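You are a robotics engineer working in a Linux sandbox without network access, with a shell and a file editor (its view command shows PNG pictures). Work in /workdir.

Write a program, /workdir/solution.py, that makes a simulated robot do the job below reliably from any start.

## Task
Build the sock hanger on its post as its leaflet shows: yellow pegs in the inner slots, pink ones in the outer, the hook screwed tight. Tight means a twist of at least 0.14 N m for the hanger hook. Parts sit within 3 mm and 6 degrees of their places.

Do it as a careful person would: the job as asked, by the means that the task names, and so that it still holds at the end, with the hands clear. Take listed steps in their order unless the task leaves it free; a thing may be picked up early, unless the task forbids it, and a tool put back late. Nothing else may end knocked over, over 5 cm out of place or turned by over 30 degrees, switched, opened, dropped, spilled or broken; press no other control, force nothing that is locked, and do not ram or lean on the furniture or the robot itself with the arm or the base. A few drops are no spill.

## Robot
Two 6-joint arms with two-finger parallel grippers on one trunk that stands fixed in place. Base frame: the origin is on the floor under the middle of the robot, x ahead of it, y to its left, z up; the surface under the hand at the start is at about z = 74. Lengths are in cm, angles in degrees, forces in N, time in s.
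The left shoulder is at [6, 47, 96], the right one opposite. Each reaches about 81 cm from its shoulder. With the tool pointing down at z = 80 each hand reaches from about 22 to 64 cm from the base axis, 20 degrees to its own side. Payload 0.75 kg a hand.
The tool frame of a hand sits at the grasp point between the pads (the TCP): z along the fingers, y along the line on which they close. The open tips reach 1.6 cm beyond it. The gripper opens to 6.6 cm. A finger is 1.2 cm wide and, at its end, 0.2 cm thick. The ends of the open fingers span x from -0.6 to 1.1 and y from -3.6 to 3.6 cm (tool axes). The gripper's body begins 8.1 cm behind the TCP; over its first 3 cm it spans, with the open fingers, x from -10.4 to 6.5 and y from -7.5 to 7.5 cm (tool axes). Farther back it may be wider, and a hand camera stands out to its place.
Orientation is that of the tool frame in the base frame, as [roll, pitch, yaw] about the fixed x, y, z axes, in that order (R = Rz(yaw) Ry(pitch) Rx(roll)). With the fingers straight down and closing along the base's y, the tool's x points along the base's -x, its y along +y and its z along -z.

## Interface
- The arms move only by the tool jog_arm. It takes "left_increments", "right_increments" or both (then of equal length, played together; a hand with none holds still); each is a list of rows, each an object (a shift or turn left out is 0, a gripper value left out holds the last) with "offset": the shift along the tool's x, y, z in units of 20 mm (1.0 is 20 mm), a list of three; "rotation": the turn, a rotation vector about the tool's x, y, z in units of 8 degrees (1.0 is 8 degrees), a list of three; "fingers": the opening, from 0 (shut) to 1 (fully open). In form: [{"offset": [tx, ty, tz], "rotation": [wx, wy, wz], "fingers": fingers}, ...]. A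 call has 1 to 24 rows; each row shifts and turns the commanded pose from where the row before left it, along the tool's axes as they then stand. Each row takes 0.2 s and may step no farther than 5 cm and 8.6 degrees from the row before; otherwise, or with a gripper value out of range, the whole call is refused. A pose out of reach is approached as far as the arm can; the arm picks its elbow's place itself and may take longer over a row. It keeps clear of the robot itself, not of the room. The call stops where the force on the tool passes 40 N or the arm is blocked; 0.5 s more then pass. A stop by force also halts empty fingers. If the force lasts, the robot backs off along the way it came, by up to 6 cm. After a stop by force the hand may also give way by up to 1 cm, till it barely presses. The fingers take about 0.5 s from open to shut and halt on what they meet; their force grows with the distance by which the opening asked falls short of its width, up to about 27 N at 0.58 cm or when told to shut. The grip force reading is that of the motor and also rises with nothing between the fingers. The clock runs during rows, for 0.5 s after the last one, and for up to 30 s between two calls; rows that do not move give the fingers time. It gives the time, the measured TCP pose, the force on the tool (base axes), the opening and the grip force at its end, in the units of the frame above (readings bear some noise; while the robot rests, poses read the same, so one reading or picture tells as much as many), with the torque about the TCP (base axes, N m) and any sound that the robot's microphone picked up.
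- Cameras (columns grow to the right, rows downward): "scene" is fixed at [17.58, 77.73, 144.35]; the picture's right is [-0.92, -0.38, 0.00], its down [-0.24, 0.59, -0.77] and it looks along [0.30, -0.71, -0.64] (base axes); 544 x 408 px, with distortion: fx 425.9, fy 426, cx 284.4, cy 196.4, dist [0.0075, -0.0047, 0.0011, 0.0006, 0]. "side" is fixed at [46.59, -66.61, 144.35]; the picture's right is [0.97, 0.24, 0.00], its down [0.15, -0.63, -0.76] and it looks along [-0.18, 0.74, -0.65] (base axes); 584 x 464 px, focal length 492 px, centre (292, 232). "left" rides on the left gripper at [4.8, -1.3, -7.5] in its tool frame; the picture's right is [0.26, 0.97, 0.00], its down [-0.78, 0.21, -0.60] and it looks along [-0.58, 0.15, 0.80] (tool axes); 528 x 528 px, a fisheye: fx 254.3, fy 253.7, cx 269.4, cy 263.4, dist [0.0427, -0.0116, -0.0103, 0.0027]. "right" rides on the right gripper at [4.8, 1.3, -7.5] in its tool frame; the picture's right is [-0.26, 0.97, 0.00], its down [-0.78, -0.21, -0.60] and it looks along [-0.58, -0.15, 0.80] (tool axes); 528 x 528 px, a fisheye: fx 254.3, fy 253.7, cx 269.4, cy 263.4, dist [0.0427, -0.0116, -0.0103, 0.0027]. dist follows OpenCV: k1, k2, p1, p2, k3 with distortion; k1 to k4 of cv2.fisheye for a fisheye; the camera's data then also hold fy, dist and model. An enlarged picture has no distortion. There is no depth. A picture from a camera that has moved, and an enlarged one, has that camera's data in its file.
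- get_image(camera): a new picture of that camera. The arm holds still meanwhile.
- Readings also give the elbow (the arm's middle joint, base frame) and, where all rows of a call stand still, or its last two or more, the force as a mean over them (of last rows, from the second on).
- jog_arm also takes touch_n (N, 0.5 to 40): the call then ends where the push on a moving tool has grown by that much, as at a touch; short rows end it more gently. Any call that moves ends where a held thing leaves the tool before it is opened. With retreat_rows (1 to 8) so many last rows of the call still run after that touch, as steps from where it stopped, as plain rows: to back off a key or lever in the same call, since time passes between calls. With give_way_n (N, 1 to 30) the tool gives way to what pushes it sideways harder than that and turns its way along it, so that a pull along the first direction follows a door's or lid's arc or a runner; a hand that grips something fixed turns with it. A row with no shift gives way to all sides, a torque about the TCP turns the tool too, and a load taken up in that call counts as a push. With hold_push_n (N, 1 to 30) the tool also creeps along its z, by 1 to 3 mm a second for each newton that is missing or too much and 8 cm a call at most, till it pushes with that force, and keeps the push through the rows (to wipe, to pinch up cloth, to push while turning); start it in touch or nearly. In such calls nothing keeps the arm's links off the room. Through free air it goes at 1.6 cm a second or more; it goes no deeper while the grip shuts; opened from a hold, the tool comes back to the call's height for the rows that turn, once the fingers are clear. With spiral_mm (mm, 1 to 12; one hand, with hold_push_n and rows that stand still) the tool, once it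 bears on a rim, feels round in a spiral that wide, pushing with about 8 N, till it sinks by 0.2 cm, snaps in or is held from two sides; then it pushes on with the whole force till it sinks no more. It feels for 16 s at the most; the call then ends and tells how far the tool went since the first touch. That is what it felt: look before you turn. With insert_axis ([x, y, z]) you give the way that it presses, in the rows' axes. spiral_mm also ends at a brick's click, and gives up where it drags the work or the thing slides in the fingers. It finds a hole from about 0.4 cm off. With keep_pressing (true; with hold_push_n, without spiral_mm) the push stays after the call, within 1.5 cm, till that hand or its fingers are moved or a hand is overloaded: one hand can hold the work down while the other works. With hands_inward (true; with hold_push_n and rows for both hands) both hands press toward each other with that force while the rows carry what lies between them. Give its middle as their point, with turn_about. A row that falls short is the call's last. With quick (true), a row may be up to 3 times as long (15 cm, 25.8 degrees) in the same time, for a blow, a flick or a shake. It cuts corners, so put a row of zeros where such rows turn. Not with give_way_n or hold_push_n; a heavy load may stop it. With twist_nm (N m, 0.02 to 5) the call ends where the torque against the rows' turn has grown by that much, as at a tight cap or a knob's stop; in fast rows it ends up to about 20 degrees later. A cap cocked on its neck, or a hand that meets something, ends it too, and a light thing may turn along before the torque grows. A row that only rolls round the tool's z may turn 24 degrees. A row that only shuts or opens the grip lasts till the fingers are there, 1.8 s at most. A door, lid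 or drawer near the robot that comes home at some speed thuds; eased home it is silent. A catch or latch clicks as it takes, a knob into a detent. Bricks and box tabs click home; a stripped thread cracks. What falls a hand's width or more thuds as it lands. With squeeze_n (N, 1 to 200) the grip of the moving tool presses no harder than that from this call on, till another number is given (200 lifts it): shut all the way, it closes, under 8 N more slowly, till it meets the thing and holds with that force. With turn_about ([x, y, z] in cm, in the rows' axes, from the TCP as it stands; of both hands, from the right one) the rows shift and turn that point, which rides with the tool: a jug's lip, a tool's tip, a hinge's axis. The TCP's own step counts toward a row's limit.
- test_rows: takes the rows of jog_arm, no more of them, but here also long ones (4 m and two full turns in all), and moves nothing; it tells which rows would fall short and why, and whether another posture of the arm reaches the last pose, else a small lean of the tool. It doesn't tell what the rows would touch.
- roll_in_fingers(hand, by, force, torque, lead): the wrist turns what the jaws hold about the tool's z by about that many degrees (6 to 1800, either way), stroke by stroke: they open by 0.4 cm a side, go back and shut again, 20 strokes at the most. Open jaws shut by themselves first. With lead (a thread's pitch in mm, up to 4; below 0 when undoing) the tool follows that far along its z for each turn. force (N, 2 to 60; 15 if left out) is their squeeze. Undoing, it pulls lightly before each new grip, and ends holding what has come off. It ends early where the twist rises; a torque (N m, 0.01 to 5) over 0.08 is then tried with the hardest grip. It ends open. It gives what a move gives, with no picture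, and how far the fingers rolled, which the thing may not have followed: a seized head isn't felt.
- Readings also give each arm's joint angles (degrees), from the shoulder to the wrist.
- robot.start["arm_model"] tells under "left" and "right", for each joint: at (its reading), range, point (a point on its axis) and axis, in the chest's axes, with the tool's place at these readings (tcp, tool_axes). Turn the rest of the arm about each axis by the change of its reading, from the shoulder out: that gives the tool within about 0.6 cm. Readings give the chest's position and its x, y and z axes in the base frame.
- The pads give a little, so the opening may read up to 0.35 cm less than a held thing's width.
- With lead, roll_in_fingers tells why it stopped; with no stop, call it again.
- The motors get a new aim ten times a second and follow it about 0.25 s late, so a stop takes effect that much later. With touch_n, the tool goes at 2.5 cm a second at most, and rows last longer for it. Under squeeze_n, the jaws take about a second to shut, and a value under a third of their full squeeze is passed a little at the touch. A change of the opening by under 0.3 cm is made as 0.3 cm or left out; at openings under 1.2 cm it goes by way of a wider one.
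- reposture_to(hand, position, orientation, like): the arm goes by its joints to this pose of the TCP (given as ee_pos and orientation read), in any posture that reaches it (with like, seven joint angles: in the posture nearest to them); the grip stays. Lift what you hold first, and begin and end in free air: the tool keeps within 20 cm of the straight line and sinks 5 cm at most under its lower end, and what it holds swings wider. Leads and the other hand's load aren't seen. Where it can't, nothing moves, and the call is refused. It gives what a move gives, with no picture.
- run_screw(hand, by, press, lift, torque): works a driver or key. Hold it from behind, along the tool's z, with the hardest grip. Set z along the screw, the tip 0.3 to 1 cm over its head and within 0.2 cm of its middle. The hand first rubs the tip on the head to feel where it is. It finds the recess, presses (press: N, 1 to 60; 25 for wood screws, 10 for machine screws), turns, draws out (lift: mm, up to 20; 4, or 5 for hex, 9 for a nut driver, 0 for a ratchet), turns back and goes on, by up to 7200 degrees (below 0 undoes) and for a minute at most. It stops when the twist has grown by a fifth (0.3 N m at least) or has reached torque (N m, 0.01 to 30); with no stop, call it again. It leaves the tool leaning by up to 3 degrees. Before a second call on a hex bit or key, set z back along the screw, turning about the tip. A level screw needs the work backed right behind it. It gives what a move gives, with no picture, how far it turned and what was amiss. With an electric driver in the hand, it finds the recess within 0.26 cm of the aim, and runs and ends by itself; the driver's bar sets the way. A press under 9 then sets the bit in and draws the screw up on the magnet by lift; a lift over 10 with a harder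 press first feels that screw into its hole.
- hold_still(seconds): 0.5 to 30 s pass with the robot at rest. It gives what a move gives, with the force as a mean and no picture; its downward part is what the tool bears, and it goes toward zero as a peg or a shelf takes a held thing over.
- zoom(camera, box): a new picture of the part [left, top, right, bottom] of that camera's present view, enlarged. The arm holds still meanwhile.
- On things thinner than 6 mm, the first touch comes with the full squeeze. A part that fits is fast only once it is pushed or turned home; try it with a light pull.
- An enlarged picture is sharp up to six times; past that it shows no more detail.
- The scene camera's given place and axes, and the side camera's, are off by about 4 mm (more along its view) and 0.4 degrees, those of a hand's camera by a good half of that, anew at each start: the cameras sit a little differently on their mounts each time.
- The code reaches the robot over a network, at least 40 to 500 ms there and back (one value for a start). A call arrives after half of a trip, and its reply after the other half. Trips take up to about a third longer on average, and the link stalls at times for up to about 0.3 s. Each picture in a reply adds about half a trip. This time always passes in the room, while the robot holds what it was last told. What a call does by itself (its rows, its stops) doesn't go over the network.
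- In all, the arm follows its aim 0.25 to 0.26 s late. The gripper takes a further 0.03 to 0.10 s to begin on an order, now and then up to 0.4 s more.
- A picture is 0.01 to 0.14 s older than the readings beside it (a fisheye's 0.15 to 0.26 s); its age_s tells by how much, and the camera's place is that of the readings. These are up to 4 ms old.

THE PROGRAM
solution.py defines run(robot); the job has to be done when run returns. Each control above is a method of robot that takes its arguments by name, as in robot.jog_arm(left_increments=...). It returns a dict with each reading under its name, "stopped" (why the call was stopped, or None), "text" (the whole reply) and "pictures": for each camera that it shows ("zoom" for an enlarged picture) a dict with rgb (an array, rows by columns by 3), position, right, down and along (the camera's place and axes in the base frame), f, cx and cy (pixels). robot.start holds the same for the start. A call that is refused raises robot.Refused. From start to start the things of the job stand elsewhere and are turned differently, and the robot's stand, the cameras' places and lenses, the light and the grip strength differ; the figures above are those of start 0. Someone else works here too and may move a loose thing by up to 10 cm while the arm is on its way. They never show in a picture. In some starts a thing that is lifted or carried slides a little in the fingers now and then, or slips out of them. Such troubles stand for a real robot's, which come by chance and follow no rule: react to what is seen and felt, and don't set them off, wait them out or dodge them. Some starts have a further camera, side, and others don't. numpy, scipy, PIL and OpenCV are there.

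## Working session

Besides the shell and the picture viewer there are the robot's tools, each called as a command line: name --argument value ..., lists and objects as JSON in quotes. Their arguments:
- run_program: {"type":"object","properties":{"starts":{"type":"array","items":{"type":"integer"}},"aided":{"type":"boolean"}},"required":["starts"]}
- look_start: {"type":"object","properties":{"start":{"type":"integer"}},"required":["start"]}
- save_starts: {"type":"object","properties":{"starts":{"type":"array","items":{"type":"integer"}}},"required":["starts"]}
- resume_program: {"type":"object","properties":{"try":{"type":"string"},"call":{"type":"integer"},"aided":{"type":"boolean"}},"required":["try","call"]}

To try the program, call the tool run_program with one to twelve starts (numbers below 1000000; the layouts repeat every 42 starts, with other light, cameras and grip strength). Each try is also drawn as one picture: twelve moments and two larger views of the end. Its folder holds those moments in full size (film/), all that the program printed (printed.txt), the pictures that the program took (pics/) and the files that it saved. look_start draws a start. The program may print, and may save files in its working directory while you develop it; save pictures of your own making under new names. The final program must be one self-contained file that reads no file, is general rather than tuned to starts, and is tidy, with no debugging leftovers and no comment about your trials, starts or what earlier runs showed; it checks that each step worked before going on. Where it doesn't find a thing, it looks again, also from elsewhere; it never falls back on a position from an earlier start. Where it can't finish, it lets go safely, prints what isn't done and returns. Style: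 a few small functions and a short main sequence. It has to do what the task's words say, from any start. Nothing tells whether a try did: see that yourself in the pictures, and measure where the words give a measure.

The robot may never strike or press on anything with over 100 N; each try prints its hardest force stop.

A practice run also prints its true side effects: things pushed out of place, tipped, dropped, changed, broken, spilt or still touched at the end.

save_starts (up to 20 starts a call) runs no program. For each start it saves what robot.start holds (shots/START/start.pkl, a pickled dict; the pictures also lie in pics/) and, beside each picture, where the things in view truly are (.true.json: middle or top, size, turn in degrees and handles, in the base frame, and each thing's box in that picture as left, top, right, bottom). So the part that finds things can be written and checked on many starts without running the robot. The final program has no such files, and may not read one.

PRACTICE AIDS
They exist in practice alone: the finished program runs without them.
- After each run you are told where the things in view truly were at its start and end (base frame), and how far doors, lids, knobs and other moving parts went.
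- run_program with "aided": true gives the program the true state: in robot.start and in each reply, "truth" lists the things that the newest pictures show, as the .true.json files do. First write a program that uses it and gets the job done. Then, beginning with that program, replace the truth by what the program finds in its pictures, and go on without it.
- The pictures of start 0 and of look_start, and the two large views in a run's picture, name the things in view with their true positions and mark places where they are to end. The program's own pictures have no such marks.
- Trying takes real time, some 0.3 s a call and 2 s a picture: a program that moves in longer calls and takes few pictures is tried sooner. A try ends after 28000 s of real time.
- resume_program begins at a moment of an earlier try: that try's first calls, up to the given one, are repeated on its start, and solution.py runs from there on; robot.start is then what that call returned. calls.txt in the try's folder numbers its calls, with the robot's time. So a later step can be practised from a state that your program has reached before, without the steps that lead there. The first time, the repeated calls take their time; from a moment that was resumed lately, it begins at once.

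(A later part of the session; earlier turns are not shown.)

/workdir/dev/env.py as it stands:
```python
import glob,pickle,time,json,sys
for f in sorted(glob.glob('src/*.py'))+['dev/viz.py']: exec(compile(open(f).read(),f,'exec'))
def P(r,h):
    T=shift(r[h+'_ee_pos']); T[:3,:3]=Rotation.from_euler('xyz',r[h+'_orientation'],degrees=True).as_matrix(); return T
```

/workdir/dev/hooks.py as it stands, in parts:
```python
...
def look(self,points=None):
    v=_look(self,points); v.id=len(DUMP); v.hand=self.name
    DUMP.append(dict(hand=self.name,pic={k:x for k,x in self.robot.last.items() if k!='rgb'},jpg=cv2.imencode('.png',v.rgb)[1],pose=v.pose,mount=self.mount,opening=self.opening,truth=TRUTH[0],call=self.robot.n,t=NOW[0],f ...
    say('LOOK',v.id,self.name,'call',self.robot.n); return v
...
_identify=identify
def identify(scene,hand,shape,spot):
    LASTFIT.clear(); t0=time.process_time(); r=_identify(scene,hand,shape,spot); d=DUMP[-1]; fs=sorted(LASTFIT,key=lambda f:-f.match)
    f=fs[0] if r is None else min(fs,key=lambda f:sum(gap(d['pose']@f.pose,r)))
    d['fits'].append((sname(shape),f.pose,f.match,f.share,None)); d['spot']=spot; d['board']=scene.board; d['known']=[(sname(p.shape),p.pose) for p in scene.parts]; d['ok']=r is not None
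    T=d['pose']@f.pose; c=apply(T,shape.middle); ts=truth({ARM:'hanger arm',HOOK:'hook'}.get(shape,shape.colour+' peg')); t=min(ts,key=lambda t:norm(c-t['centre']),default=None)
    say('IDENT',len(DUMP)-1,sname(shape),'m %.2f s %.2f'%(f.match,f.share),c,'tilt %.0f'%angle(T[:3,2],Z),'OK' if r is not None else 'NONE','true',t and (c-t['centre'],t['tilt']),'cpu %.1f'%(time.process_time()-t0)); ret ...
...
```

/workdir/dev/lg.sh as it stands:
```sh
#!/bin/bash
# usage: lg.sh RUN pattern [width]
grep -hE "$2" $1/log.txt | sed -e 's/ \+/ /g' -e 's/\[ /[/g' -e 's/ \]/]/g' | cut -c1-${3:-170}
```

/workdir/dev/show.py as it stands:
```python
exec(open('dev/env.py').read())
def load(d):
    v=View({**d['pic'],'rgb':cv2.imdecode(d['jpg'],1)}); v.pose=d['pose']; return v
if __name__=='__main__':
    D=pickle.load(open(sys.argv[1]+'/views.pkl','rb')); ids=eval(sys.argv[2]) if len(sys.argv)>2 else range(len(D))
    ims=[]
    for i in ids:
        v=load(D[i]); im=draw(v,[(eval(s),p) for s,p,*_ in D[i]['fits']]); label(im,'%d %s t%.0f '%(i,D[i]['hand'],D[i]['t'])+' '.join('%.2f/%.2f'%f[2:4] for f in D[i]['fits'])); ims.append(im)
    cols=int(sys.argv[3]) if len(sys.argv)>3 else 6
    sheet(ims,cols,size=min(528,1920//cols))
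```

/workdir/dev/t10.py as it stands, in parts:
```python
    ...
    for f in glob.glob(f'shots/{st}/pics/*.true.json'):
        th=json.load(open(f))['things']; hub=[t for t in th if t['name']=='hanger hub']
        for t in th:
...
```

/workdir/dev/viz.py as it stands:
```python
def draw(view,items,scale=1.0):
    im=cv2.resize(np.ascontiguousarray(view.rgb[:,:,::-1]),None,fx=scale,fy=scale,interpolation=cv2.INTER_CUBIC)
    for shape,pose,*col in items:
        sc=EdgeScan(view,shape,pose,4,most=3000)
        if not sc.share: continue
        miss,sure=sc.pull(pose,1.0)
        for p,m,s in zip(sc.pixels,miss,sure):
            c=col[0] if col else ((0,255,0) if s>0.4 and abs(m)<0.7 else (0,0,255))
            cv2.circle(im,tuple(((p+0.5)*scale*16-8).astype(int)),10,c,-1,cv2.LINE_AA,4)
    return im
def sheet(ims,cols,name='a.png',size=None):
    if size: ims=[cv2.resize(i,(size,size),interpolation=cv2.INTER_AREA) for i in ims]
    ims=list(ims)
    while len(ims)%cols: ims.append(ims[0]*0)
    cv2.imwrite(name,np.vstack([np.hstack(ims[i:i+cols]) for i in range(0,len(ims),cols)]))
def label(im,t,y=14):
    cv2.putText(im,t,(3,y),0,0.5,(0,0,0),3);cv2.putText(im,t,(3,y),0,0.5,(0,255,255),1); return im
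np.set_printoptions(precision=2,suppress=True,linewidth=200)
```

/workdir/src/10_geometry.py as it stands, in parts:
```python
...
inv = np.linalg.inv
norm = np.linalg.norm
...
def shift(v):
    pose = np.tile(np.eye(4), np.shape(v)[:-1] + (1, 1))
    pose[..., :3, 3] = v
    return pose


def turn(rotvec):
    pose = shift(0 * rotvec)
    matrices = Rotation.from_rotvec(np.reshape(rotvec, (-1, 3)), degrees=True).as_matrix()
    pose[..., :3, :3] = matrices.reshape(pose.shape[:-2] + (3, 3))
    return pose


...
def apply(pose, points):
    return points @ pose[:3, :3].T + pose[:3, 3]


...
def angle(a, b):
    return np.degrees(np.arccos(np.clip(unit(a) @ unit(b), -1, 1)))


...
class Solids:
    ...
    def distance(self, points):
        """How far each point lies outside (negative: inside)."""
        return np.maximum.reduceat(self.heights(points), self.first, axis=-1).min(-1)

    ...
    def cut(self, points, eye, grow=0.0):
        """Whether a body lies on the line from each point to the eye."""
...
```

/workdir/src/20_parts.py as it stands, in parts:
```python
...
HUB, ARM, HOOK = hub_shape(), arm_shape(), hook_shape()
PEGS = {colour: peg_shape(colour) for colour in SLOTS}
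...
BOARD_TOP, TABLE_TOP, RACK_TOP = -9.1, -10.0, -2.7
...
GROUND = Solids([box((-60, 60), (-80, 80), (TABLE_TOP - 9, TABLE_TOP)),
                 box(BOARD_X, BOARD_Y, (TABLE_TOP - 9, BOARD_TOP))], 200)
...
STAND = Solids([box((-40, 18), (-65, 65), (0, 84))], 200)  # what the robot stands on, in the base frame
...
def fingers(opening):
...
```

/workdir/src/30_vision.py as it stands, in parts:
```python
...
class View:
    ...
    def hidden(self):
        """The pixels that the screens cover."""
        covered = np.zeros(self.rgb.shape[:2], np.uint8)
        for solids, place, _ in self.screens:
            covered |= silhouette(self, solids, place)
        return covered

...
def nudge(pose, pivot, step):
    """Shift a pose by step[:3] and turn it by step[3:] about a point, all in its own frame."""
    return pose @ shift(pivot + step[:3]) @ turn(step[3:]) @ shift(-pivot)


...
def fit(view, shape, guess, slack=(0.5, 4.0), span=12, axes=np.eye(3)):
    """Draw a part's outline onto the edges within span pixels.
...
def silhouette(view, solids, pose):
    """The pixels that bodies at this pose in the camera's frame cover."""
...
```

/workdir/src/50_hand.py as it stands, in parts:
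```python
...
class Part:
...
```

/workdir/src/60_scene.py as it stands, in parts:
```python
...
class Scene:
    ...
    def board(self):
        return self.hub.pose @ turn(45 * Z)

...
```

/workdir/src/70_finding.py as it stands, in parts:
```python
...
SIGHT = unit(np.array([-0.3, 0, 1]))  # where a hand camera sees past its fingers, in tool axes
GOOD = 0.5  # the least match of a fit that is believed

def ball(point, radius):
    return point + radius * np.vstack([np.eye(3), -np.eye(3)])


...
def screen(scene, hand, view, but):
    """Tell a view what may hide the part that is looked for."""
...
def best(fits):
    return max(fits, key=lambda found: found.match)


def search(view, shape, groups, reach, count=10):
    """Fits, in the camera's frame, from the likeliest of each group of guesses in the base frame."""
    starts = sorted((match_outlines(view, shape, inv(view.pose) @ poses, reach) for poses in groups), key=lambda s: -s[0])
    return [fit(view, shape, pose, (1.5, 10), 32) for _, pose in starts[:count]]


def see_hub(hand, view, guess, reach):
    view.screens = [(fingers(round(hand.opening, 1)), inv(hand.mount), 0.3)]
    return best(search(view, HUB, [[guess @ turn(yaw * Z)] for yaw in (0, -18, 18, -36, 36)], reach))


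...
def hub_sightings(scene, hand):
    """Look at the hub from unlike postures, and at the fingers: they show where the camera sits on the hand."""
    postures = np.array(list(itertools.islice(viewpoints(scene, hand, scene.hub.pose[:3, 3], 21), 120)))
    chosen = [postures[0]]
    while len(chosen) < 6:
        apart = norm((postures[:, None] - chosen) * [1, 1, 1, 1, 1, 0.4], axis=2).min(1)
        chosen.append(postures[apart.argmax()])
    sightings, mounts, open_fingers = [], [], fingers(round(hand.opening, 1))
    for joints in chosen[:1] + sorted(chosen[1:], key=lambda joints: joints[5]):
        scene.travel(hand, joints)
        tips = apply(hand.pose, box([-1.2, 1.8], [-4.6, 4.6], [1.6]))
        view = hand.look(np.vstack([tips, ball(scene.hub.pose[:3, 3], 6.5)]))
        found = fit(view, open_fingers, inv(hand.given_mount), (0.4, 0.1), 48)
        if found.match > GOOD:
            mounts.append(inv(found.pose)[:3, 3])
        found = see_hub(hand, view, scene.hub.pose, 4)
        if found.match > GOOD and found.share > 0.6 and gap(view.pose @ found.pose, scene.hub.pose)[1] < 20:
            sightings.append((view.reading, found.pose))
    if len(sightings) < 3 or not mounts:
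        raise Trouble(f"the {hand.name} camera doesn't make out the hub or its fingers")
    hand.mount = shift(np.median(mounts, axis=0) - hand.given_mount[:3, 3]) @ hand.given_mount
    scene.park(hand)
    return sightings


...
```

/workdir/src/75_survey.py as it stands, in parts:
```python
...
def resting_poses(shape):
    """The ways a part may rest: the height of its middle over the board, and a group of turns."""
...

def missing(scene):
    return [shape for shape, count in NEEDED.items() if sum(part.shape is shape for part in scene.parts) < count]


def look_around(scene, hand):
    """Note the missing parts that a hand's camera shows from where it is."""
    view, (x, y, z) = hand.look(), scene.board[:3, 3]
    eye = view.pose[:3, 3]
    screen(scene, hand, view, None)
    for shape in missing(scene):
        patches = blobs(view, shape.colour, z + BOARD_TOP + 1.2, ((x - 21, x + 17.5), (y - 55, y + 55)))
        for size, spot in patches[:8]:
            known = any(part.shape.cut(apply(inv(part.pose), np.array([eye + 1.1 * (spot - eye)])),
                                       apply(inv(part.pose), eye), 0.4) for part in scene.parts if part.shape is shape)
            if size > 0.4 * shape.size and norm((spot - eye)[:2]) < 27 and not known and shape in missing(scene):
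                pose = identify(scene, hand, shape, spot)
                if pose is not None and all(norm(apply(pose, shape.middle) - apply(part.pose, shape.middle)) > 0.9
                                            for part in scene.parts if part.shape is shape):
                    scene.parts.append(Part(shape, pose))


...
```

```bash
cd /workdir && for s in 0 1 2 4; do echo "== $s"; dev/lg.sh runs/019_start$s "IDENT|SURVEY|Error|Trouble| hub " 150 | sed 's/array//'; done; python dev/show.py runs/019_start1 "range(0,8)" 4
```

```text
== 0
 59.8 hub [39.67 5.99 84.55] [0. 0. -44.4]
 62.3 IDENT 15 ARM m 0.51 s 0.73 [23.13 33.06 84.25] tilt 51 NONE true (([-6.07, -2.34, 7.45]), 0) cpu 1.0
 62.3 IDENT 16 ARM m 0.77 s 1.00 [28.75 35.33 76.82] tilt 1 OK true (([-0.45, -0.07, 0.02]), 0) cpu 0.9
 62.3 IDENT 17 ARM m 0.54 s 1.00 [61.84 17.38 73.82] tilt 129 NONE true (([8.04, 3.38, -1.68]), 9) cpu 0.8
 62.3 IDENT 18 ARM m 0.76 s 1.00 [47.08 27.83 75.72] tilt 72 OK true (([-0.32, 0.13, -0.08]), 72) cpu 0.9
 62.3 IDENT 19 ARM m 0.82 s 0.31 [41.57 14.53 77.34] tilt 171 NONE true (([-0.53, 0.03, 1.84]), 9) cpu 1.0
 69.9 IDENT 21 ARM m 0.56 s 0.93 [19.98 -27.76 78.23] tilt 116 OK true (([-22.12, -42.26, 2.73]), 9) cpu 0.9
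 69.9 IDENT 22 HOOK m 0.60 s 0.93 [30.46 -19.29 79.88] tilt 5 OK true (([-0.24, -0.29, -0.12]), 0) cpu 1.0
 69.9 IDENT 23 PEGS['yellow'] m 0.76 s 0.56 [47.49 -14.67 78.57] tilt 1 OK true (([-0.21, 0.33, -0.43]), 0) cpu 0.4
 69.9 IDENT 24 PEGS['yellow'] m 0.67 s 0.65 [47.26 -24.8 79.14] tilt 1 OK true (([-0.44, 0.2 , 0.14]), 0) cpu 0.4
 74.8 IDENT 26 ARM m 0.53 s 0.91 [18.22 39.94 76.48] tilt 70 OK true (([-10.98, 4.54, -0.32]), 0) cpu 0.9
 108.5 SURVEY missing ["PEGS['yellow']", "PEGS['pink']"] cpu 19.550673663
== 1
 raise Trouble(f"the {hand.name} camera doesn't make out the hub or its fingers")
<run_path>.Trouble: the left camera doesn't make out the hub or its fingers
== 2
 72.2 hub [50.31 -4.29 84.51] [0. 0. -45.]
 75.3 IDENT 15 ARM m 0.78 s 0.96 [46.3 25.1 77.03] tilt 4 OK true (([0.1 , -0.2 , 0.23]), 0) cpu 0.9
 75.3 IDENT 16 ARM m 0.78 s 1.00 [33.66 30.21 75.22] tilt 13 OK true (([0.06, -0.19, 0.12]), 13) cpu 0.9
 75.3 IDENT 17 ARM m 0.43 s 0.90 [28.92 20.5 74.5] tilt 25 NONE true (([-4.68, -9.9 , -0.6]), 13) cpu 1.1
 75.3 IDENT 18 ARM m 0.82 s 0.64 [70.63 27.23 75.6] tilt 179 OK true (([0.03, -0.27, 0.1]), 180) cpu 1.0
 82.3 IDENT 20 ARM m 0.54 s 0.91 [29.81 -43.06 77.2] tilt 116 OK true (([-33.29, -42.76, 1.7]), 9) cpu 0.9
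 82.3 IDENT 21 HOOK m 0.56 s 0.96 [36.3 -30.1 75.6] tilt 92 NONE true (([-0.3, -0.1, -1.6]), 85) cpu 1.0
 82.3 IDENT 22 PEGS['yellow'] m 0.78 s 0.54 [57.99 -25.05 78.55] tilt 0 OK true (([0.29, -0.05, -0.45]), 0) cpu 0.4
 82.3 IDENT 23 PEGS['yellow'] m 0.76 s 0.55 [57.95 -35.24 78.57] tilt 1 OK true (([0.25, -0.24, -0.43]), 0) cpu 0.3
 106.9 IDENT 32 HOOK m 0.41 s 0.94 [36.39 -30.3 76.69] tilt 99 NONE true (([-0.21, -0.3 , -0.51]), 85) cpu 1.0
 106.9 IDENT 33 PEGS['yellow'] m 0.76 s 0.47 [49.66 -40.03 79.12] tilt 1 OK true (([-0.04, -0.03, 0.12]), 0) cpu 0.3
 106.9 IDENT 34 PEGS['pink'] m 0.50 s 0.60 [58.1 -30.46 77.92] tilt 8 NONE true (([0.4 , -0.46, -1.08]), 0) cpu 1.4
 112.8 IDENT 36 HOOK m 0.62 s 0.91 [36.55 -30.05 76.27] tilt 99 NONE true (([-0.05, -0.05, -0.93]), 85) cpu 1.0
 112.8 IDENT 37 PEGS['pink'] m 0.73 s 0.70 [57.59 -30.2 79.19] tilt 1 OK true (([-0.11, -0.2 , 0.19]), 0) cpu 1.4
 112.8 IDENT 38 PEGS['pink'] m 0.56 s 0.66 [57.75 -40.21 78.32] tilt 7 OK true (([0.05, -0.21, -0.68]), 0) cpu 1.4
 126.8 IDENT 42 HOOK m 0.73 s 1.00 [36.54 -30.11 77.27] tilt 85 OK true (([-0.06, -0.11, 0.07]), 85) cpu 1.2
 134.2 SURVEY missing ["PEGS['yellow']", "PEGS['pink']"] cpu 29.659730874
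== 4
 58.5 hub [45.13 -4.4 84.53] [0. 0. -45.3]
 61.5 IDENT 15 ARM m 0.44 s 1.00 [26.35 4. 79.03] tilt 30 NONE true (([-15.45, -15.3 , 2.93]), 14) cpu 0.9
 61.5 IDENT 16 ARM m 0.83 s 0.98 [52.49 13.32 75.39] tilt 9 OK true (([-0.11, -0.48, -0.11]), 9) cpu 0.9
 61.5 IDENT 17 ARM m 0.76 s 0.95 [52.75 31.86 75.67] tilt 16 OK true (([0.05, -0.34, -0.13]), 17) cpu 0.9
 61.5 IDENT 18 ARM m 0.80 s 0.92 [41.73 18.95 76.13] tilt 15 OK true (([-0.07, -0.35, 0.03]), 14) cpu 0.9
 61.5 IDENT 19 ARM m 0.65 s 0.94 [35.66 30.7 79.02] tilt 93 OK true (([0.56, -0.7 , 3.02]), 90) cpu 1.0
 69.3 IDENT 21 HOOK m 0.76 s 0.91 [37. -31.26 77.32] tilt 92 OK true (([-0.4 , -0.56, -0.18]), 92) cpu 1.0
 69.3 IDENT 22 PEGS['yellow'] m 0.76 s 0.56 [52.63 -25.44 78.46] tilt 1 OK true (([-0.07, -0.44, -0.54]), 0) cpu 0.4
 69.3 IDENT 23 PEGS['yellow'] m 0.74 s 0.56 [52.55 -35.64 78.55] tilt 0 OK true (([-0.15, -0.64, -0.45]), 0) cpu 0.3
 88.8 IDENT 31 PEGS['yellow'] m 0.81 s 0.44 [44.5 -40.64 78.9] tilt 0 OK true (([-0.2 , -0.64, -0.1]), 0) cpu 0.4
 108.3 SURVEY missing ["PEGS['yellow']", "PEGS['pink']"] cpu 18.615415209
```

View /workdir/a.png

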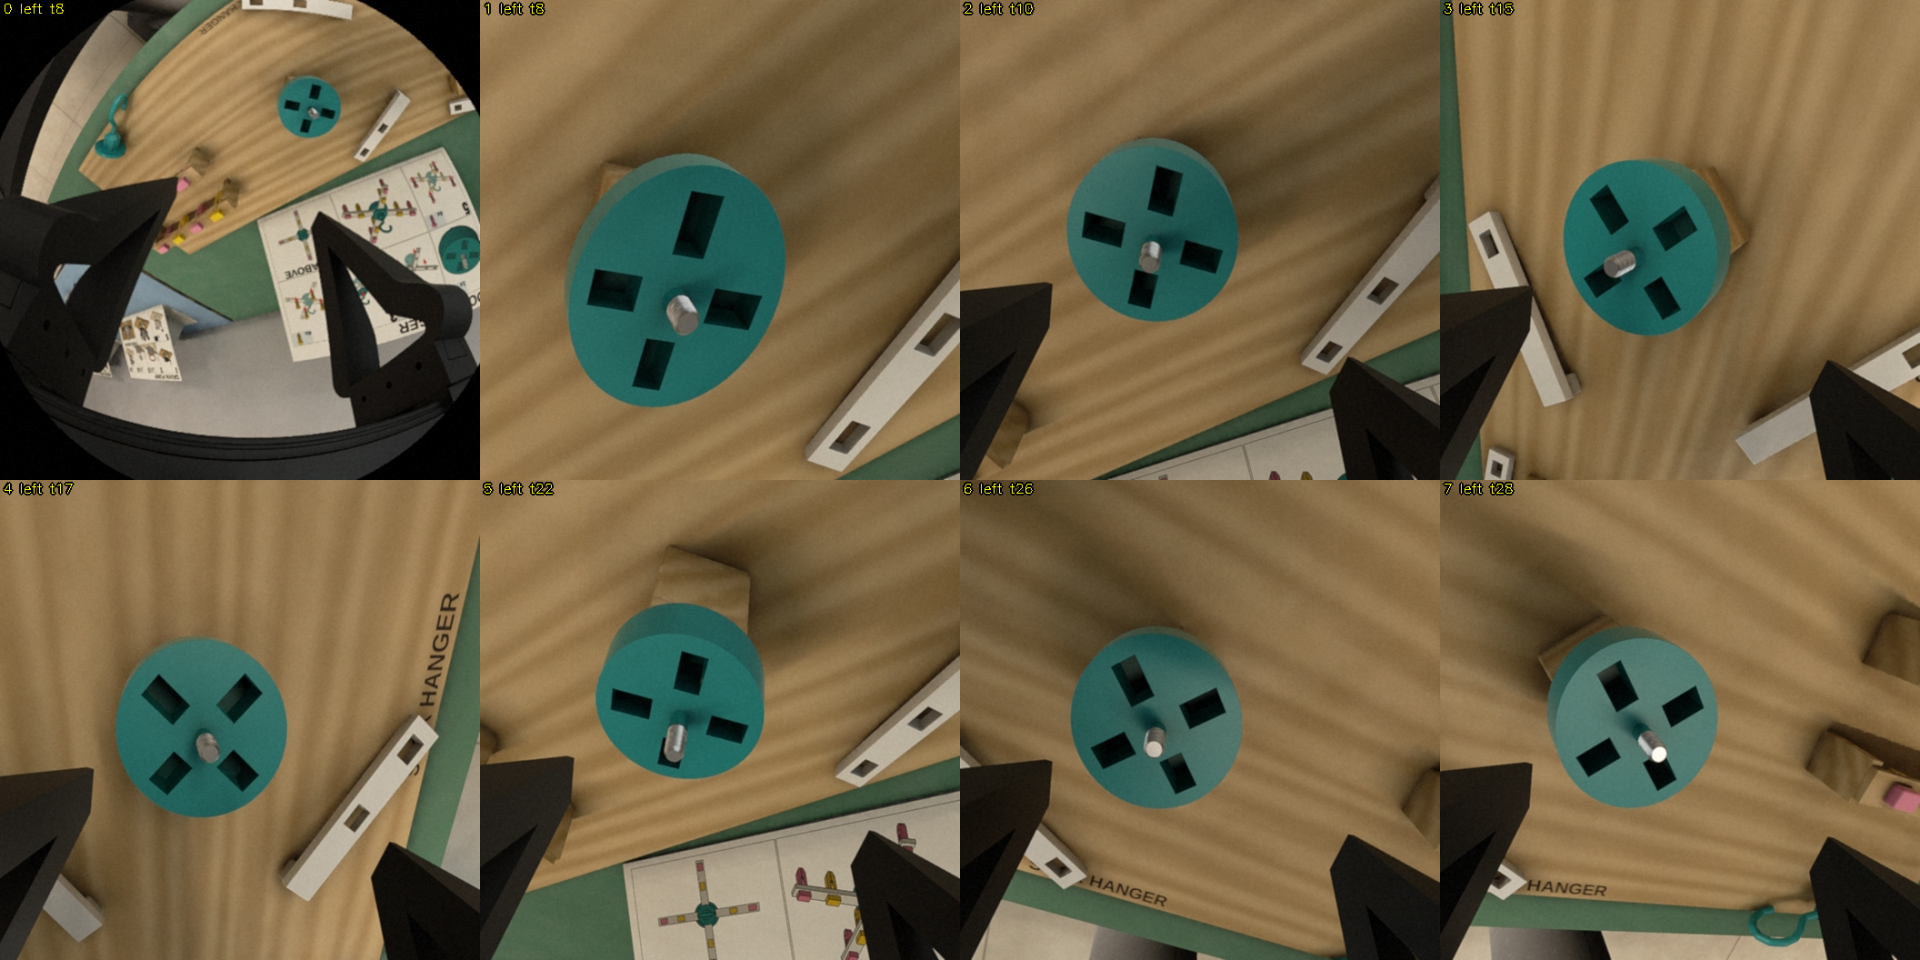

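```bash
cd /workdir && ls shots/5 shots/5/pics | head -20; python - <<'E'
import json
t=json.load(open('shots/5/pics/000_right.true.json')); print(type(t), str(t)[:500])
E
cat > dev/u3.py <<'E'
exec(open('dev/show.py').read().split("if __name__")[0])
for run in ('019_start0','019_start1','019_start2','019_start4'):
  D=pickle.load(open('runs/%s/views.pkl'%run,'rb'))
  for h in ('left','right'):
    rows={}
    for d in D:
        if d['hand']!=h: continue
        v=load(d); L=np.log(v.image)
        def add(k,m):
            if m.sum()>30:
                p=L[m]; rows.setdefault(k,[]).append(np.median(np.c_[p[:,1],p[:,0]-p[:,1],p[:,2]-p[:,1]],axis=0))
        if not v.fisheye and not d['fits']: add('wood',np.ones(L.shape[:2],bool))
        if v.fisheye: add('fing',cv2.erode(silhouette(v,fingers(6.6),inv(d['mount'])),np.ones((15,15)))>0)
        if d.get('ok') and d['fits'][0][2]>0.65:
            s,p=d['fits'][0][:2]; add(s[-8:],cv2.erode(silhouette(v,eval(s),p),np.ones((5,5)))>0)
    print(run,h,' | '.join('%s %s'%(k,np.median(x,axis=0)) for k,x in rows.items()))
    if 'wood' in rows: print('    wood g range',np.min(rows['wood'],0),np.max(rows['wood'],0))
E
python dev/u3.py
```

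```text
shots/5:
pics
start.pkl

shots/5/pics:
000_left.json
000_left.png
000_left.true.json
000_right.json
000_right.png
000_right.true.json
000_scene.json
000_scene.png
000_scene.true.json
000_side.json
000_side.png
000_side.true.json
<class 'dict'> {'time_s': 0.0, 'things': [{'name': 'hanger arm', 'centre': [59.1, 40.9, 75.1], 'size': [13.7, 2.2, 3.0], 'yaw': 55.0, 'tilt': 13, 'foot_top_z': [72.1, 78.2]}, {'name': 'hanger arm', 'centre': [42.7, 9.7, 75.5], 'size': [13.7, 2.2, 3.0], 'yaw': -116.0, 'tilt': 9, 'foot_top_z': [72.9, 78.1], 'box': [361, 191, 427, 211]}, {'name': 'hanger arm', 'centre': [41.2, 30.3, 76.8], 'size': [13.7, 2.2, 3.0], 'yaw': -90.0, 'tilt': 0, 'foot_top_z': [75.3, 78.3], 'box': [453, 164, 509, 205]}, {'name': 'hangerTraceback (most recent call last):
  File "/workdir/dev/u3.py", line 12, in <module>
    if not v.fisheye and not d['fits']: add('wood',np.ones(L.shape[:2],bool))
           ^^^^^^^^^
ValueError: The truth value of an array with more than one element is ambiguous. Use a.any() or a.all()
```

```bash
cd /workdir && sed -i 's/not v.fisheye and/v.fisheye is None and/; s/if v.fisheye: /if v.fisheye is not None: /' dev/u3.py && python dev/u3.py
cat > dev/u4.py <<'E'
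exec(open('dev/env.py').read())
R={}
for f in sorted(glob.glob('shots/*/pics/000_[lr]*.true.json')):
    T=json.load(open(f))['things']; im=cv2.imread(f.replace('.true.json','.png'))[:,:,::-1].astype(np.float32); L=np.log(cv2.GaussianBlur(im,(0,0),0.8)+12)
    F=np.dstack([L[...,1],L[...,0]-L[...,1],L[...,2]-L[...,1]])
    wood=F[(F[...,1]>0.1)&(F[...,2]<-0.2)&(F[...,2]>-0.6)&(F[...,0]>4.3)]
    if len(wood)<3000: continue
    w=np.median(wood,0); R.setdefault('wood',[]).append(np.r_[w,w])
    for t in T:
        if 'box' not in t: continue
        a,b,c,d=t['box']; p=F[max(b,0):d+1,max(a,0):c+1].reshape(-1,3)
        key={'pink peg':p[:,1]+p[:,2],'yellow peg':-p[:,2],'hanger hub':-p[:,1],'hanger arm':p[:,2]-abs(p[:,1])*0.3+0.5*p[:,0]}.get(t['name'])
        if key is None or len(p)<60: continue
        m=np.median(p[np.argsort(-key)[:max(5,len(p)//15)]],0)
        ok={'pink peg':m[1]+m[2]-w[1]-w[2]>0.3,'yellow peg':m[2]<w[2]-0.3,'hanger hub':m[1]<-0.3,'hanger arm':m[2]>w[2]+0.2 and m[0]>4.6}[t['name']]
        if ok: R.setdefault(t['name'],[]).append(np.r_[m,m-w])
for k,x in R.items():
    print(k,len(x))
    for q in (1,10,50,90,99): print('  ',q,np.percentile(x,q,axis=0))
E
python dev/u4.py
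```

```text
019_start0 left fing [ 3.83  0.08 -0.04] | wood [ 4.81  0.22 -0.3 ] | ARM [ 5.18  0.07 -0.05]
    wood g range [ 4.77  0.21 -0.3 ] [ 4.85  0.22 -0.29]
019_start0 right wood [ 4.75  0.18 -0.28] | fing [ 3.66  0.04 -0.03] | yellow'] [ 4.61  0.24 -1.46]
    wood g range [ 4.7   0.12 -0.3 ] [ 4.78  0.19 -0.19]
019_start1 left fing [ 3.51  0.05 -0.09] | wood [ 4.8   0.19 -0.36]
    wood g range [ 4.72  0.18 -0.37] [ 4.83  0.19 -0.35]
019_start1 right 
019_start2 left fing [ 3.86  0.09 -0.07] | wood [ 4.82  0.09 -0.2 ] | ARM [ 5.07  0.06 -0.07]
    wood g range [ 4.72  0.08 -0.33] [ 4.98  0.21 -0.11]
019_start2 right wood [ 4.8   0.1  -0.23] | fing [ 3.55 -0.01 -0.02] | yellow'] [ 4.87  0.17 -1.42] | ['pink'] [4.63 0.42 0.08] | HOOK [ 4.74 -0.86 -0.01]
    wood g range [ 4.74 -0.02 -0.26] [ 4.92  0.11 -0.06]
019_start4 left fing [ 4.12 -0.01 -0.04] | wood [ 5.1   0.13 -0.28] | ARM [ 5.46  0.05 -0.08]
    wood g range [ 5.    0.03 -0.36] [ 5.22  0.17 -0.22]
019_start4 right wood [ 5.14  0.13 -0.34] | fing [ 3.91 -0.02 -0.08] | HOOK [ 5.05 -0.79 -0.08] | yellow'] [ 5.13  0.15 -1.43]
    wood g range [ 5.03  0.1  -0.34] [ 5.17  0.13 -0.28]
wood 100
   1 [ 4.74  0.12 -0.38  4.74  0.12 -0.38]
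   10 [ 4.84  0.14 -0.36  4.84  0.14 -0.36]
   50 [ 5.01  0.17 -0.32  5.01  0.17 -0.32]
   90 [ 5.19  0.2  -0.29  5.19  0.2  -0.29]
   99 [ 5.26  0.23 -0.26  5.26  0.23 -0.26]
hanger arm 300
   1 [ 4.98 -0.04 -0.11 -0.1  -0.19  0.21]
   10 [ 5.14 -0.01 -0.08  0.18 -0.16  0.25]
   50 [ 5.32  0.02 -0.05  0.32 -0.15  0.28]
   90 [ 5.47  0.06 -0.01  0.45 -0.12  0.3 ]
   99 [ 5.58  0.09  0.01  0.6  -0.11  0.33]
yellow peg 282
   1 [ 4.23  0.05 -1.65 -0.59 -0.06 -1.29]
   10 [ 4.56  0.13 -1.5  -0.42 -0.03 -1.18]
   50 [ 4.95  0.21 -1.33 -0.07  0.04 -1.02]
   90 [ 5.32  0.28 -1.12  0.25  0.11 -0.8 ]
   99 [ 5.41  0.33 -0.88  0.37  0.14 -0.54]
pink peg 298
   1 [ 3.87  0.32 -0.11 -1.01  0.19  0.21]
   10 [ 4.23  0.38 -0.06 -0.76  0.22  0.26]
   50 [ 4.78  0.45  0.06 -0.25  0.28  0.39]
   90 [ 5.03  0.55  0.12 -0.04  0.38  0.43]
   99 [5.18 0.64 0.15 0.09 0.46 0.44]
hanger hub 85
   1 [ 3.94 -1.19 -0.12 -1.2  -1.35  0.22]
   10 [ 4.01 -1.15 -0.08 -1.05 -1.32  0.27]
   50 [ 4.51 -1.02 -0.03 -0.52 -1.2   0.29]
   90 [ 4.85 -0.81 -0.   -0.09 -1.    0.3 ]
   99 [ 5.08 -0.41  0.03 -0.   -0.56  0.32]
```

```bash
cd /workdir && cat > dev/u5.py <<'E'
exec(open('dev/show.py').read().split("if __name__")[0])
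ims=[]
for run,ids in (('019_start1',(2,4,6)),('019_start4',(2,9,11)),('019_start2',(3,10))):
  D=pickle.load(open('runs/%s/views.pkl'%run,'rb'))
  for i in ids:
    v=load(D[i]); g=inv(D[i]['mount']); out=[]
    for span in (48,32,16):
        f=fit(v,fingers(6.6),g,(0.4,0.1),span); out.append('%.2f/%.2f %s'%(f.match,f.share,(inv(f.pose)[:3,3]-D[i]['mount'][:3,3]).round(2)))
    print(run,i,out); ims.append(draw(v,[(fingers(6.6),f.pose)]))
sheet(ims,4,size=480)
E
python dev/u5.py
```

```text
019_start1 2 ['0.41/0.75 [ 0.34 -0.15  0.27]', '0.67/0.78 [ 0.25 -0.16 -0.18]', '0.67/0.81 [ 0.26 -0.16 -0.21]']
019_start1 4 ['0.44/0.72 [ 0.35 -0.15  0.34]', '0.45/0.73 [ 0.35 -0.15  0.31]', '0.64/0.80 [ 0.26 -0.16 -0.2 ]']
019_start1 6 ['0.45/0.61 [0.07 0.11 0.86]', '0.45/0.61 [0.07 0.11 0.86]', '0.43/0.64 [0.04 0.1  0.68]']
019_start4 2 ['0.73/0.78 [-0.14  0.12 -0.06]', '0.73/0.78 [-0.14  0.12 -0.06]', '0.73/0.78 [-0.14  0.12 -0.06]']
019_start4 9 ['0.66/0.75 [-0.15 -0.23 -0.12]', '0.67/0.75 [-0.15 -0.23 -0.12]', '0.67/0.75 [-0.15 -0.23 -0.12]']
019_start4 11 ['0.67/0.75 [-0.15 -0.23 -0.12]', '0.67/0.75 [-0.15 -0.23 -0.12]', '0.67/0.75 [-0.15 -0.23 -0.12]']
019_start2 3 ['0.37/0.78 [ 0.11 -0.02  0.11]', '0.36/0.78 [ 0.11 -0.02  0.11]', '0.64/0.83 [ 0.05 -0.03 -0.24]']
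019_start2 10 ['0.64/0.76 [-0.32  0.19  0.2 ]', '0.64/0.76 [-0.32  0.19  0.2 ]', '0.64/0.76 [-0.32  0.19  0.2 ]']
```

View /workdir/a.png

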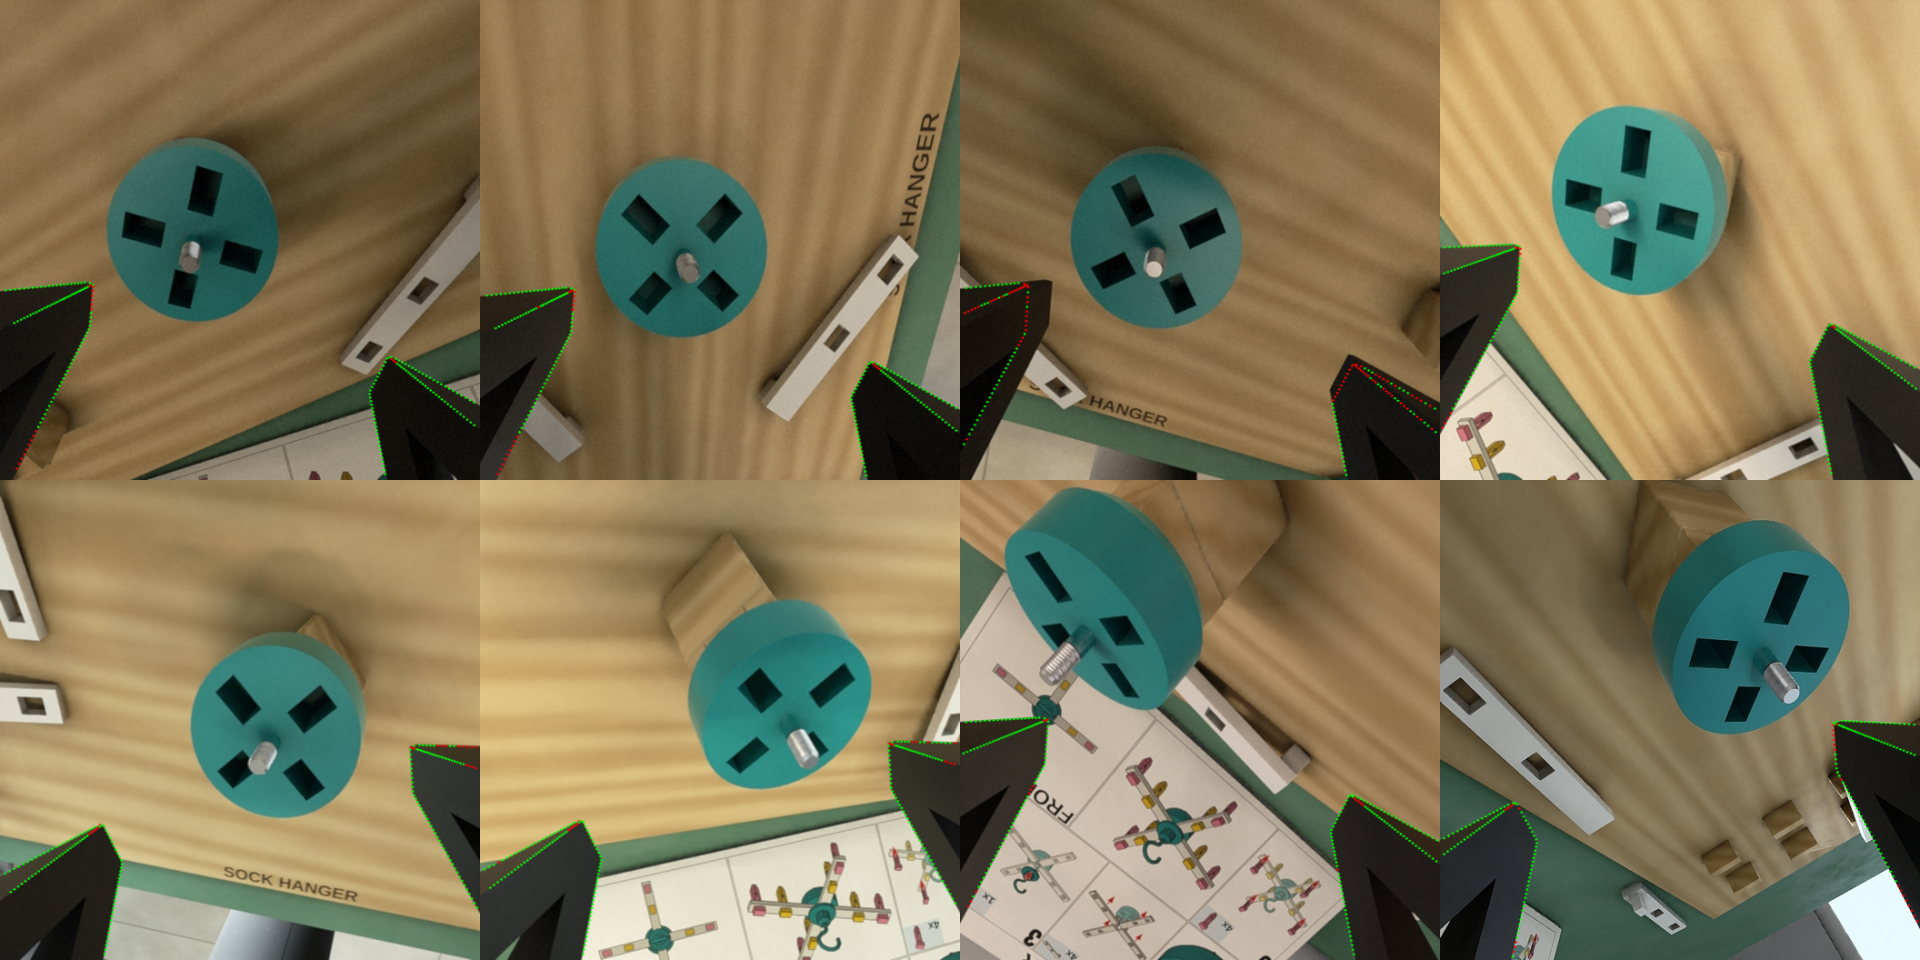

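```bash
cd /workdir && python - <<'E'
p='/workdir/src/70_finding.py'; s=open(p).read()
s=s.replace('''        found = fit(view, open_fingers, inv(hand.given_mount), (0.4, 0.1), 48)
        if found.match > GOOD:
            mounts.append(inv(found.pose)[:3, 3])
''','''        mounts += [fit(view, open_fingers, inv(hand.given_mount) @ shift(off), (0.4, 0.1), 24)
                   for off in scene.random.normal(0, 0.2, (6, 3))]
''').replace("len(sightings) < 3 or not mounts:","len(sightings) < 3 or best(mounts).match < GOOD:")
s=s.replace("shift(np.median(mounts, axis=0) - hand","shift(inv(best(mounts).pose)[:3, 3] - hand")
s=s.replace('''def see_hub(''','''def polish(scene, view, shape, found, rounds):
    """Try again from poses that would look much the same."""
    for _ in range(rounds if found.share else 0):
        spread = inv(found.info / 100 + np.diag(np.repeat([1.5, 12], 3) ** -2.0))
        guess = nudge(found.pose, shape.middle, scene.random.multivariate_normal(np.zeros(6), spread))
        found = best([found, fit(view, shape, guess, (1.5, 10), 12)])
    return found


def see_hub(''')
open(p,'w').write(s)
p='/workdir/src/30_vision.py'; s=open(p).read()
s=s.replace('''        """The pixels that the screens cover."""''','''        """The pixels that fingers and known parts cover."""''').replace('''            covered |= silhouette(self, solids, place)
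''','''            if isinstance(solids, Shape):
                covered |= silhouette(self, solids, place)
''')
open(p,'w').write(s)
p='/workdir/src/75_survey.py'; s=open(p).read()
old=s[s.index("def identify("):s.index("def missing(")]
new='''def along(eye, spot, height):
    """The point at this height on the line from an eye through a spot."""
    return eye + (spot - eye) * (height - eye[2]) / (spot[2] - eye[2])


def identify(scene, view, shape, spot):
    """The pose of the part that a view shows at a patch of its colour, if it is one."""
    def rests(found):
        corners = apply(inv(scene.board) @ view.pose @ found.pose, shape.extent)
        return found.share > 0.4 and -0.9 < GROUND.distance(corners).min() < 3.5

    groups = [shift(along(view.pose[:3, 3], spot, scene.board[2, 3] + BOARD_TOP + height)) @ turns @ shift(-shape.middle)
              for height, turns in resting_poses(shape)]
    fits = sorted(search(view, shape, groups, 4, 16), key=lambda found: -found.match)
    fits = list(filter(rests, [polish(scene, view, shape, found, 6) for found in fits[:5]]))
    if fits and best(fits).match > SURE:
        return view.pose @ best(fits).pose


'''
s=s.replace(old,new)
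s=s.replace('''            if size > 0.4 * shape.size and norm((spot - eye)[:2]) < 27 and not known and shape in missing(scene):
                pose = identify(scene, hand, shape, spot)
''','''            on_stand = STAND.cut(spot[None], eye)[0]
            if size > 0.4 * shape.size and norm((spot - eye)[:2]) < 27 and not (known or on_stand) and shape in missing(scene):
                close = hand.look(ball(spot, shape.size + 3.5))
                screen(scene, hand, close, None)
                pose = identify(scene, close, shape, spot)
''')
open(p,'w').write(s)
p='/workdir/src/70_finding.py'; s=open(p).read()
s=s.replace("GOOD = 0.5  # the least match of a fit that is believed","GOOD, SURE = 0.5, 0.64  # the least match of a fit that is believed, where the part was expected and where it wasn't")
open(p,'w').write(s)
p='/workdir/dev/hooks.py'; s=open(p).read()
s=s.replace("def identify(scene,hand,shape,spot):","def identify(scene,view,shape,spot):").replace("_identify(scene,hand,shape,spot)","_identify(scene,view,shape,spot)")
open(p,'w').write(s)
E
cat > dev/u6.py <<'E'
exec(open('dev/show.py').read().split("if __name__")[0])
from types import SimpleNamespace as NS
SH={'HUB':HUB,'ARM':ARM,'HOOK':HOOK,"PEGS['yellow']":PEGS['yellow'],"PEGS['pink']":PEGS['pink']}
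def mock(d):
    sc=Scene.__new__(Scene); sc.random=np.random.default_rng(0); sc.hub=Part(HUB,d['board']@turn(-45*Z)); sc.parts=[Part(SH[s],p) for s,p in d['known']]
    h=NS(opening=d['opening'],mount=d['mount'],held=None); sc.hands=[h,NS(pose=shift([0,0,300.]),opening=6.6,held=None)]
    return sc,h
if __name__=='__main__':
  ims=[]; only=sys.argv[2] if len(sys.argv)>2 else ''
  for run in sorted(glob.glob(sys.argv[1])):
    D=pickle.load(open(run+'/views.pkl','rb')); TT=[t for d in D for t in d['truth'] or []]
    for i,d in enumerate(D):
        if 'spot' not in d or only not in d['fits'][0][0]: continue
        sc,h=mock(d); v=load(d); shape=SH[d['fits'][0][0]]; screen(sc,h,v,None); t0=time.time()
        SURE=0.3; T=identify(sc,v,shape,d['spot'])
        if T is None: print(run[-8:],i,'none'); continue
        f=fit(v,shape,inv(v.pose)@T,span=3); c=apply(T,shape.middle); name={ARM:'hanger arm',HOOK:'hook'}.get(shape,shape.colour+' peg')
        t=min([t for t in TT if name in t['name']],key=lambda t:norm(c-t['centre']))
        print(run[-8:],i,name,'m %.2f s %.2f'%(f.match,f.share),c-t['centre'],'tilt %.0f'%angle(T[:3,2],Z),t['tilt'],'%.1fs'%(time.time()-t0))
        ims.append(label(draw(v,[(shape,f.pose)]),'%s %d %.2f'%(run[-8:],i,f.match)))
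  sheet(ims[:24],6,size=320)
E
python dev/u6.py 'runs/019_*'
```

```text
9_start0 15 hanger arm m 0.42 s 1.00 [-10.07 -10.48  -0.43] tilt 96 0 1.4s
9_start0 16 hanger arm m 0.77 s 1.00 [-0.45 -0.07  0.04] tilt 1 0 1.2s
9_start0 17 hanger arm m 0.44 s 0.95 [4.71 5.29 3.44] tilt 113 9 1.2s
9_start0 18 hanger arm m 0.76 s 1.00 [-0.32  0.12 -0.1 ] tilt 72 72 1.3s
9_start0 19 none
9_start0 21 hanger arm m 0.57 s 0.89 [-21.04 -43.52   4.85] tilt 117 9 1.3s
9_start0 22 hook m 0.60 s 0.93 [-0.24 -0.29 -0.12] tilt 5 0 1.4s
9_start0 23 yellow peg m 0.76 s 0.55 [-0.21  0.34 -0.43] tilt 1 0 0.6s
9_start0 24 yellow peg m 0.68 s 0.65 [-0.45  0.2   0.16] tilt 1 0 0.5s
9_start0 26 hanger arm m 0.48 s 0.91 [-10.98   4.54  -0.32] tilt 70 0 1.4s
9_start2 15 hanger arm m 0.78 s 0.93 [ 0.22 -0.21  0.23] tilt 8 0 1.4s
9_start2 16 hanger arm m 0.78 s 1.00 [ 0.08 -0.19  0.17] tilt 13 13 1.3s
9_start2 17 hanger arm m 0.44 s 0.91 [-3.86 -9.48  1.29] tilt 26 13 1.7s
9_start2 18 hanger arm m 0.81 s 0.65 [ 0.06 -0.27  0.06] tilt 179 180 1.4s
9_start2 20 hanger arm m 0.55 s 0.87 [-30.53 -41.21   2.77] tilt 64 9 1.3s
9_start2 21 hook m 0.71 s 1.00 [-0.   -0.1   0.04] tilt 85 85 1.4s
9_start2 22 yellow peg m 0.78 s 0.53 [ 0.32 -0.03 -0.5 ] tilt 0 0 0.7s
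9_start2 23 yellow peg m 0.75 s 0.56 [ 0.22 -0.24 -0.38] tilt 1 0 0.7s
9_start2 32 hook m 0.37 s 0.93 [0.02 0.11 0.44] tilt 99 85 1.4s
9_start2 33 yellow peg m 0.74 s 0.46 [ 0.2  -0.59 -0.45] tilt 1 0 0.5s
9_start2 34 pink peg m 0.74 s 0.50 [ 0.52 -0.58 -0.68] tilt 2 0 1.8s
9_start2 36 hook m 0.75 s 0.98 [-0.01 -0.14  0.15] tilt 85 85 1.5s
9_start2 37 pink peg m 0.72 s 0.70 [-0.12 -0.19  0.2 ] tilt 1 0 1.6s
9_start2 38 pink peg m 0.46 s 0.72 [ 0.06 -0.21 -0.36] tilt 2 0 1.7s
9_start2 42 hook m 0.72 s 1.00 [-0.06 -0.13  0.11] tilt 84 85 1.5s
9_start4 15 hanger arm m 0.44 s 1.00 [-15.45 -15.3    2.93] tilt 30 14 1.2s
9_start4 16 hanger arm m 0.83 s 0.98 [-0.09 -0.51 -0.16] tilt 9 9 1.4s
9_start4 17 hanger arm m 0.76 s 0.95 [ 0.04 -0.35 -0.11] tilt 17 17 1.2s
9_start4 18 hanger arm m 0.79 s 0.92 [-0.06 -0.36  0.01] tilt 15 14 1.3s
9_start4 19 hanger arm m 0.66 s 1.00 [2.36 0.19 2.94] tilt 87 90 1.3s
9_start4 21 hook m 0.76 s 0.92 [-0.38 -0.55 -0.07] tilt 92 92 1.5s
9_start4 22 yellow peg m 0.75 s 0.51 [-0.08 -0.45 -0.52] tilt 0 0 0.7s
9_start4 23 yellow peg m 0.73 s 0.46 [-0.09 -0.65 -0.56] tilt 1 0 0.7s
9_start4 31 yellow peg m 0.80 s 0.51 [-0.25 -0.53  0.02] tilt 0 0 0.7s
```

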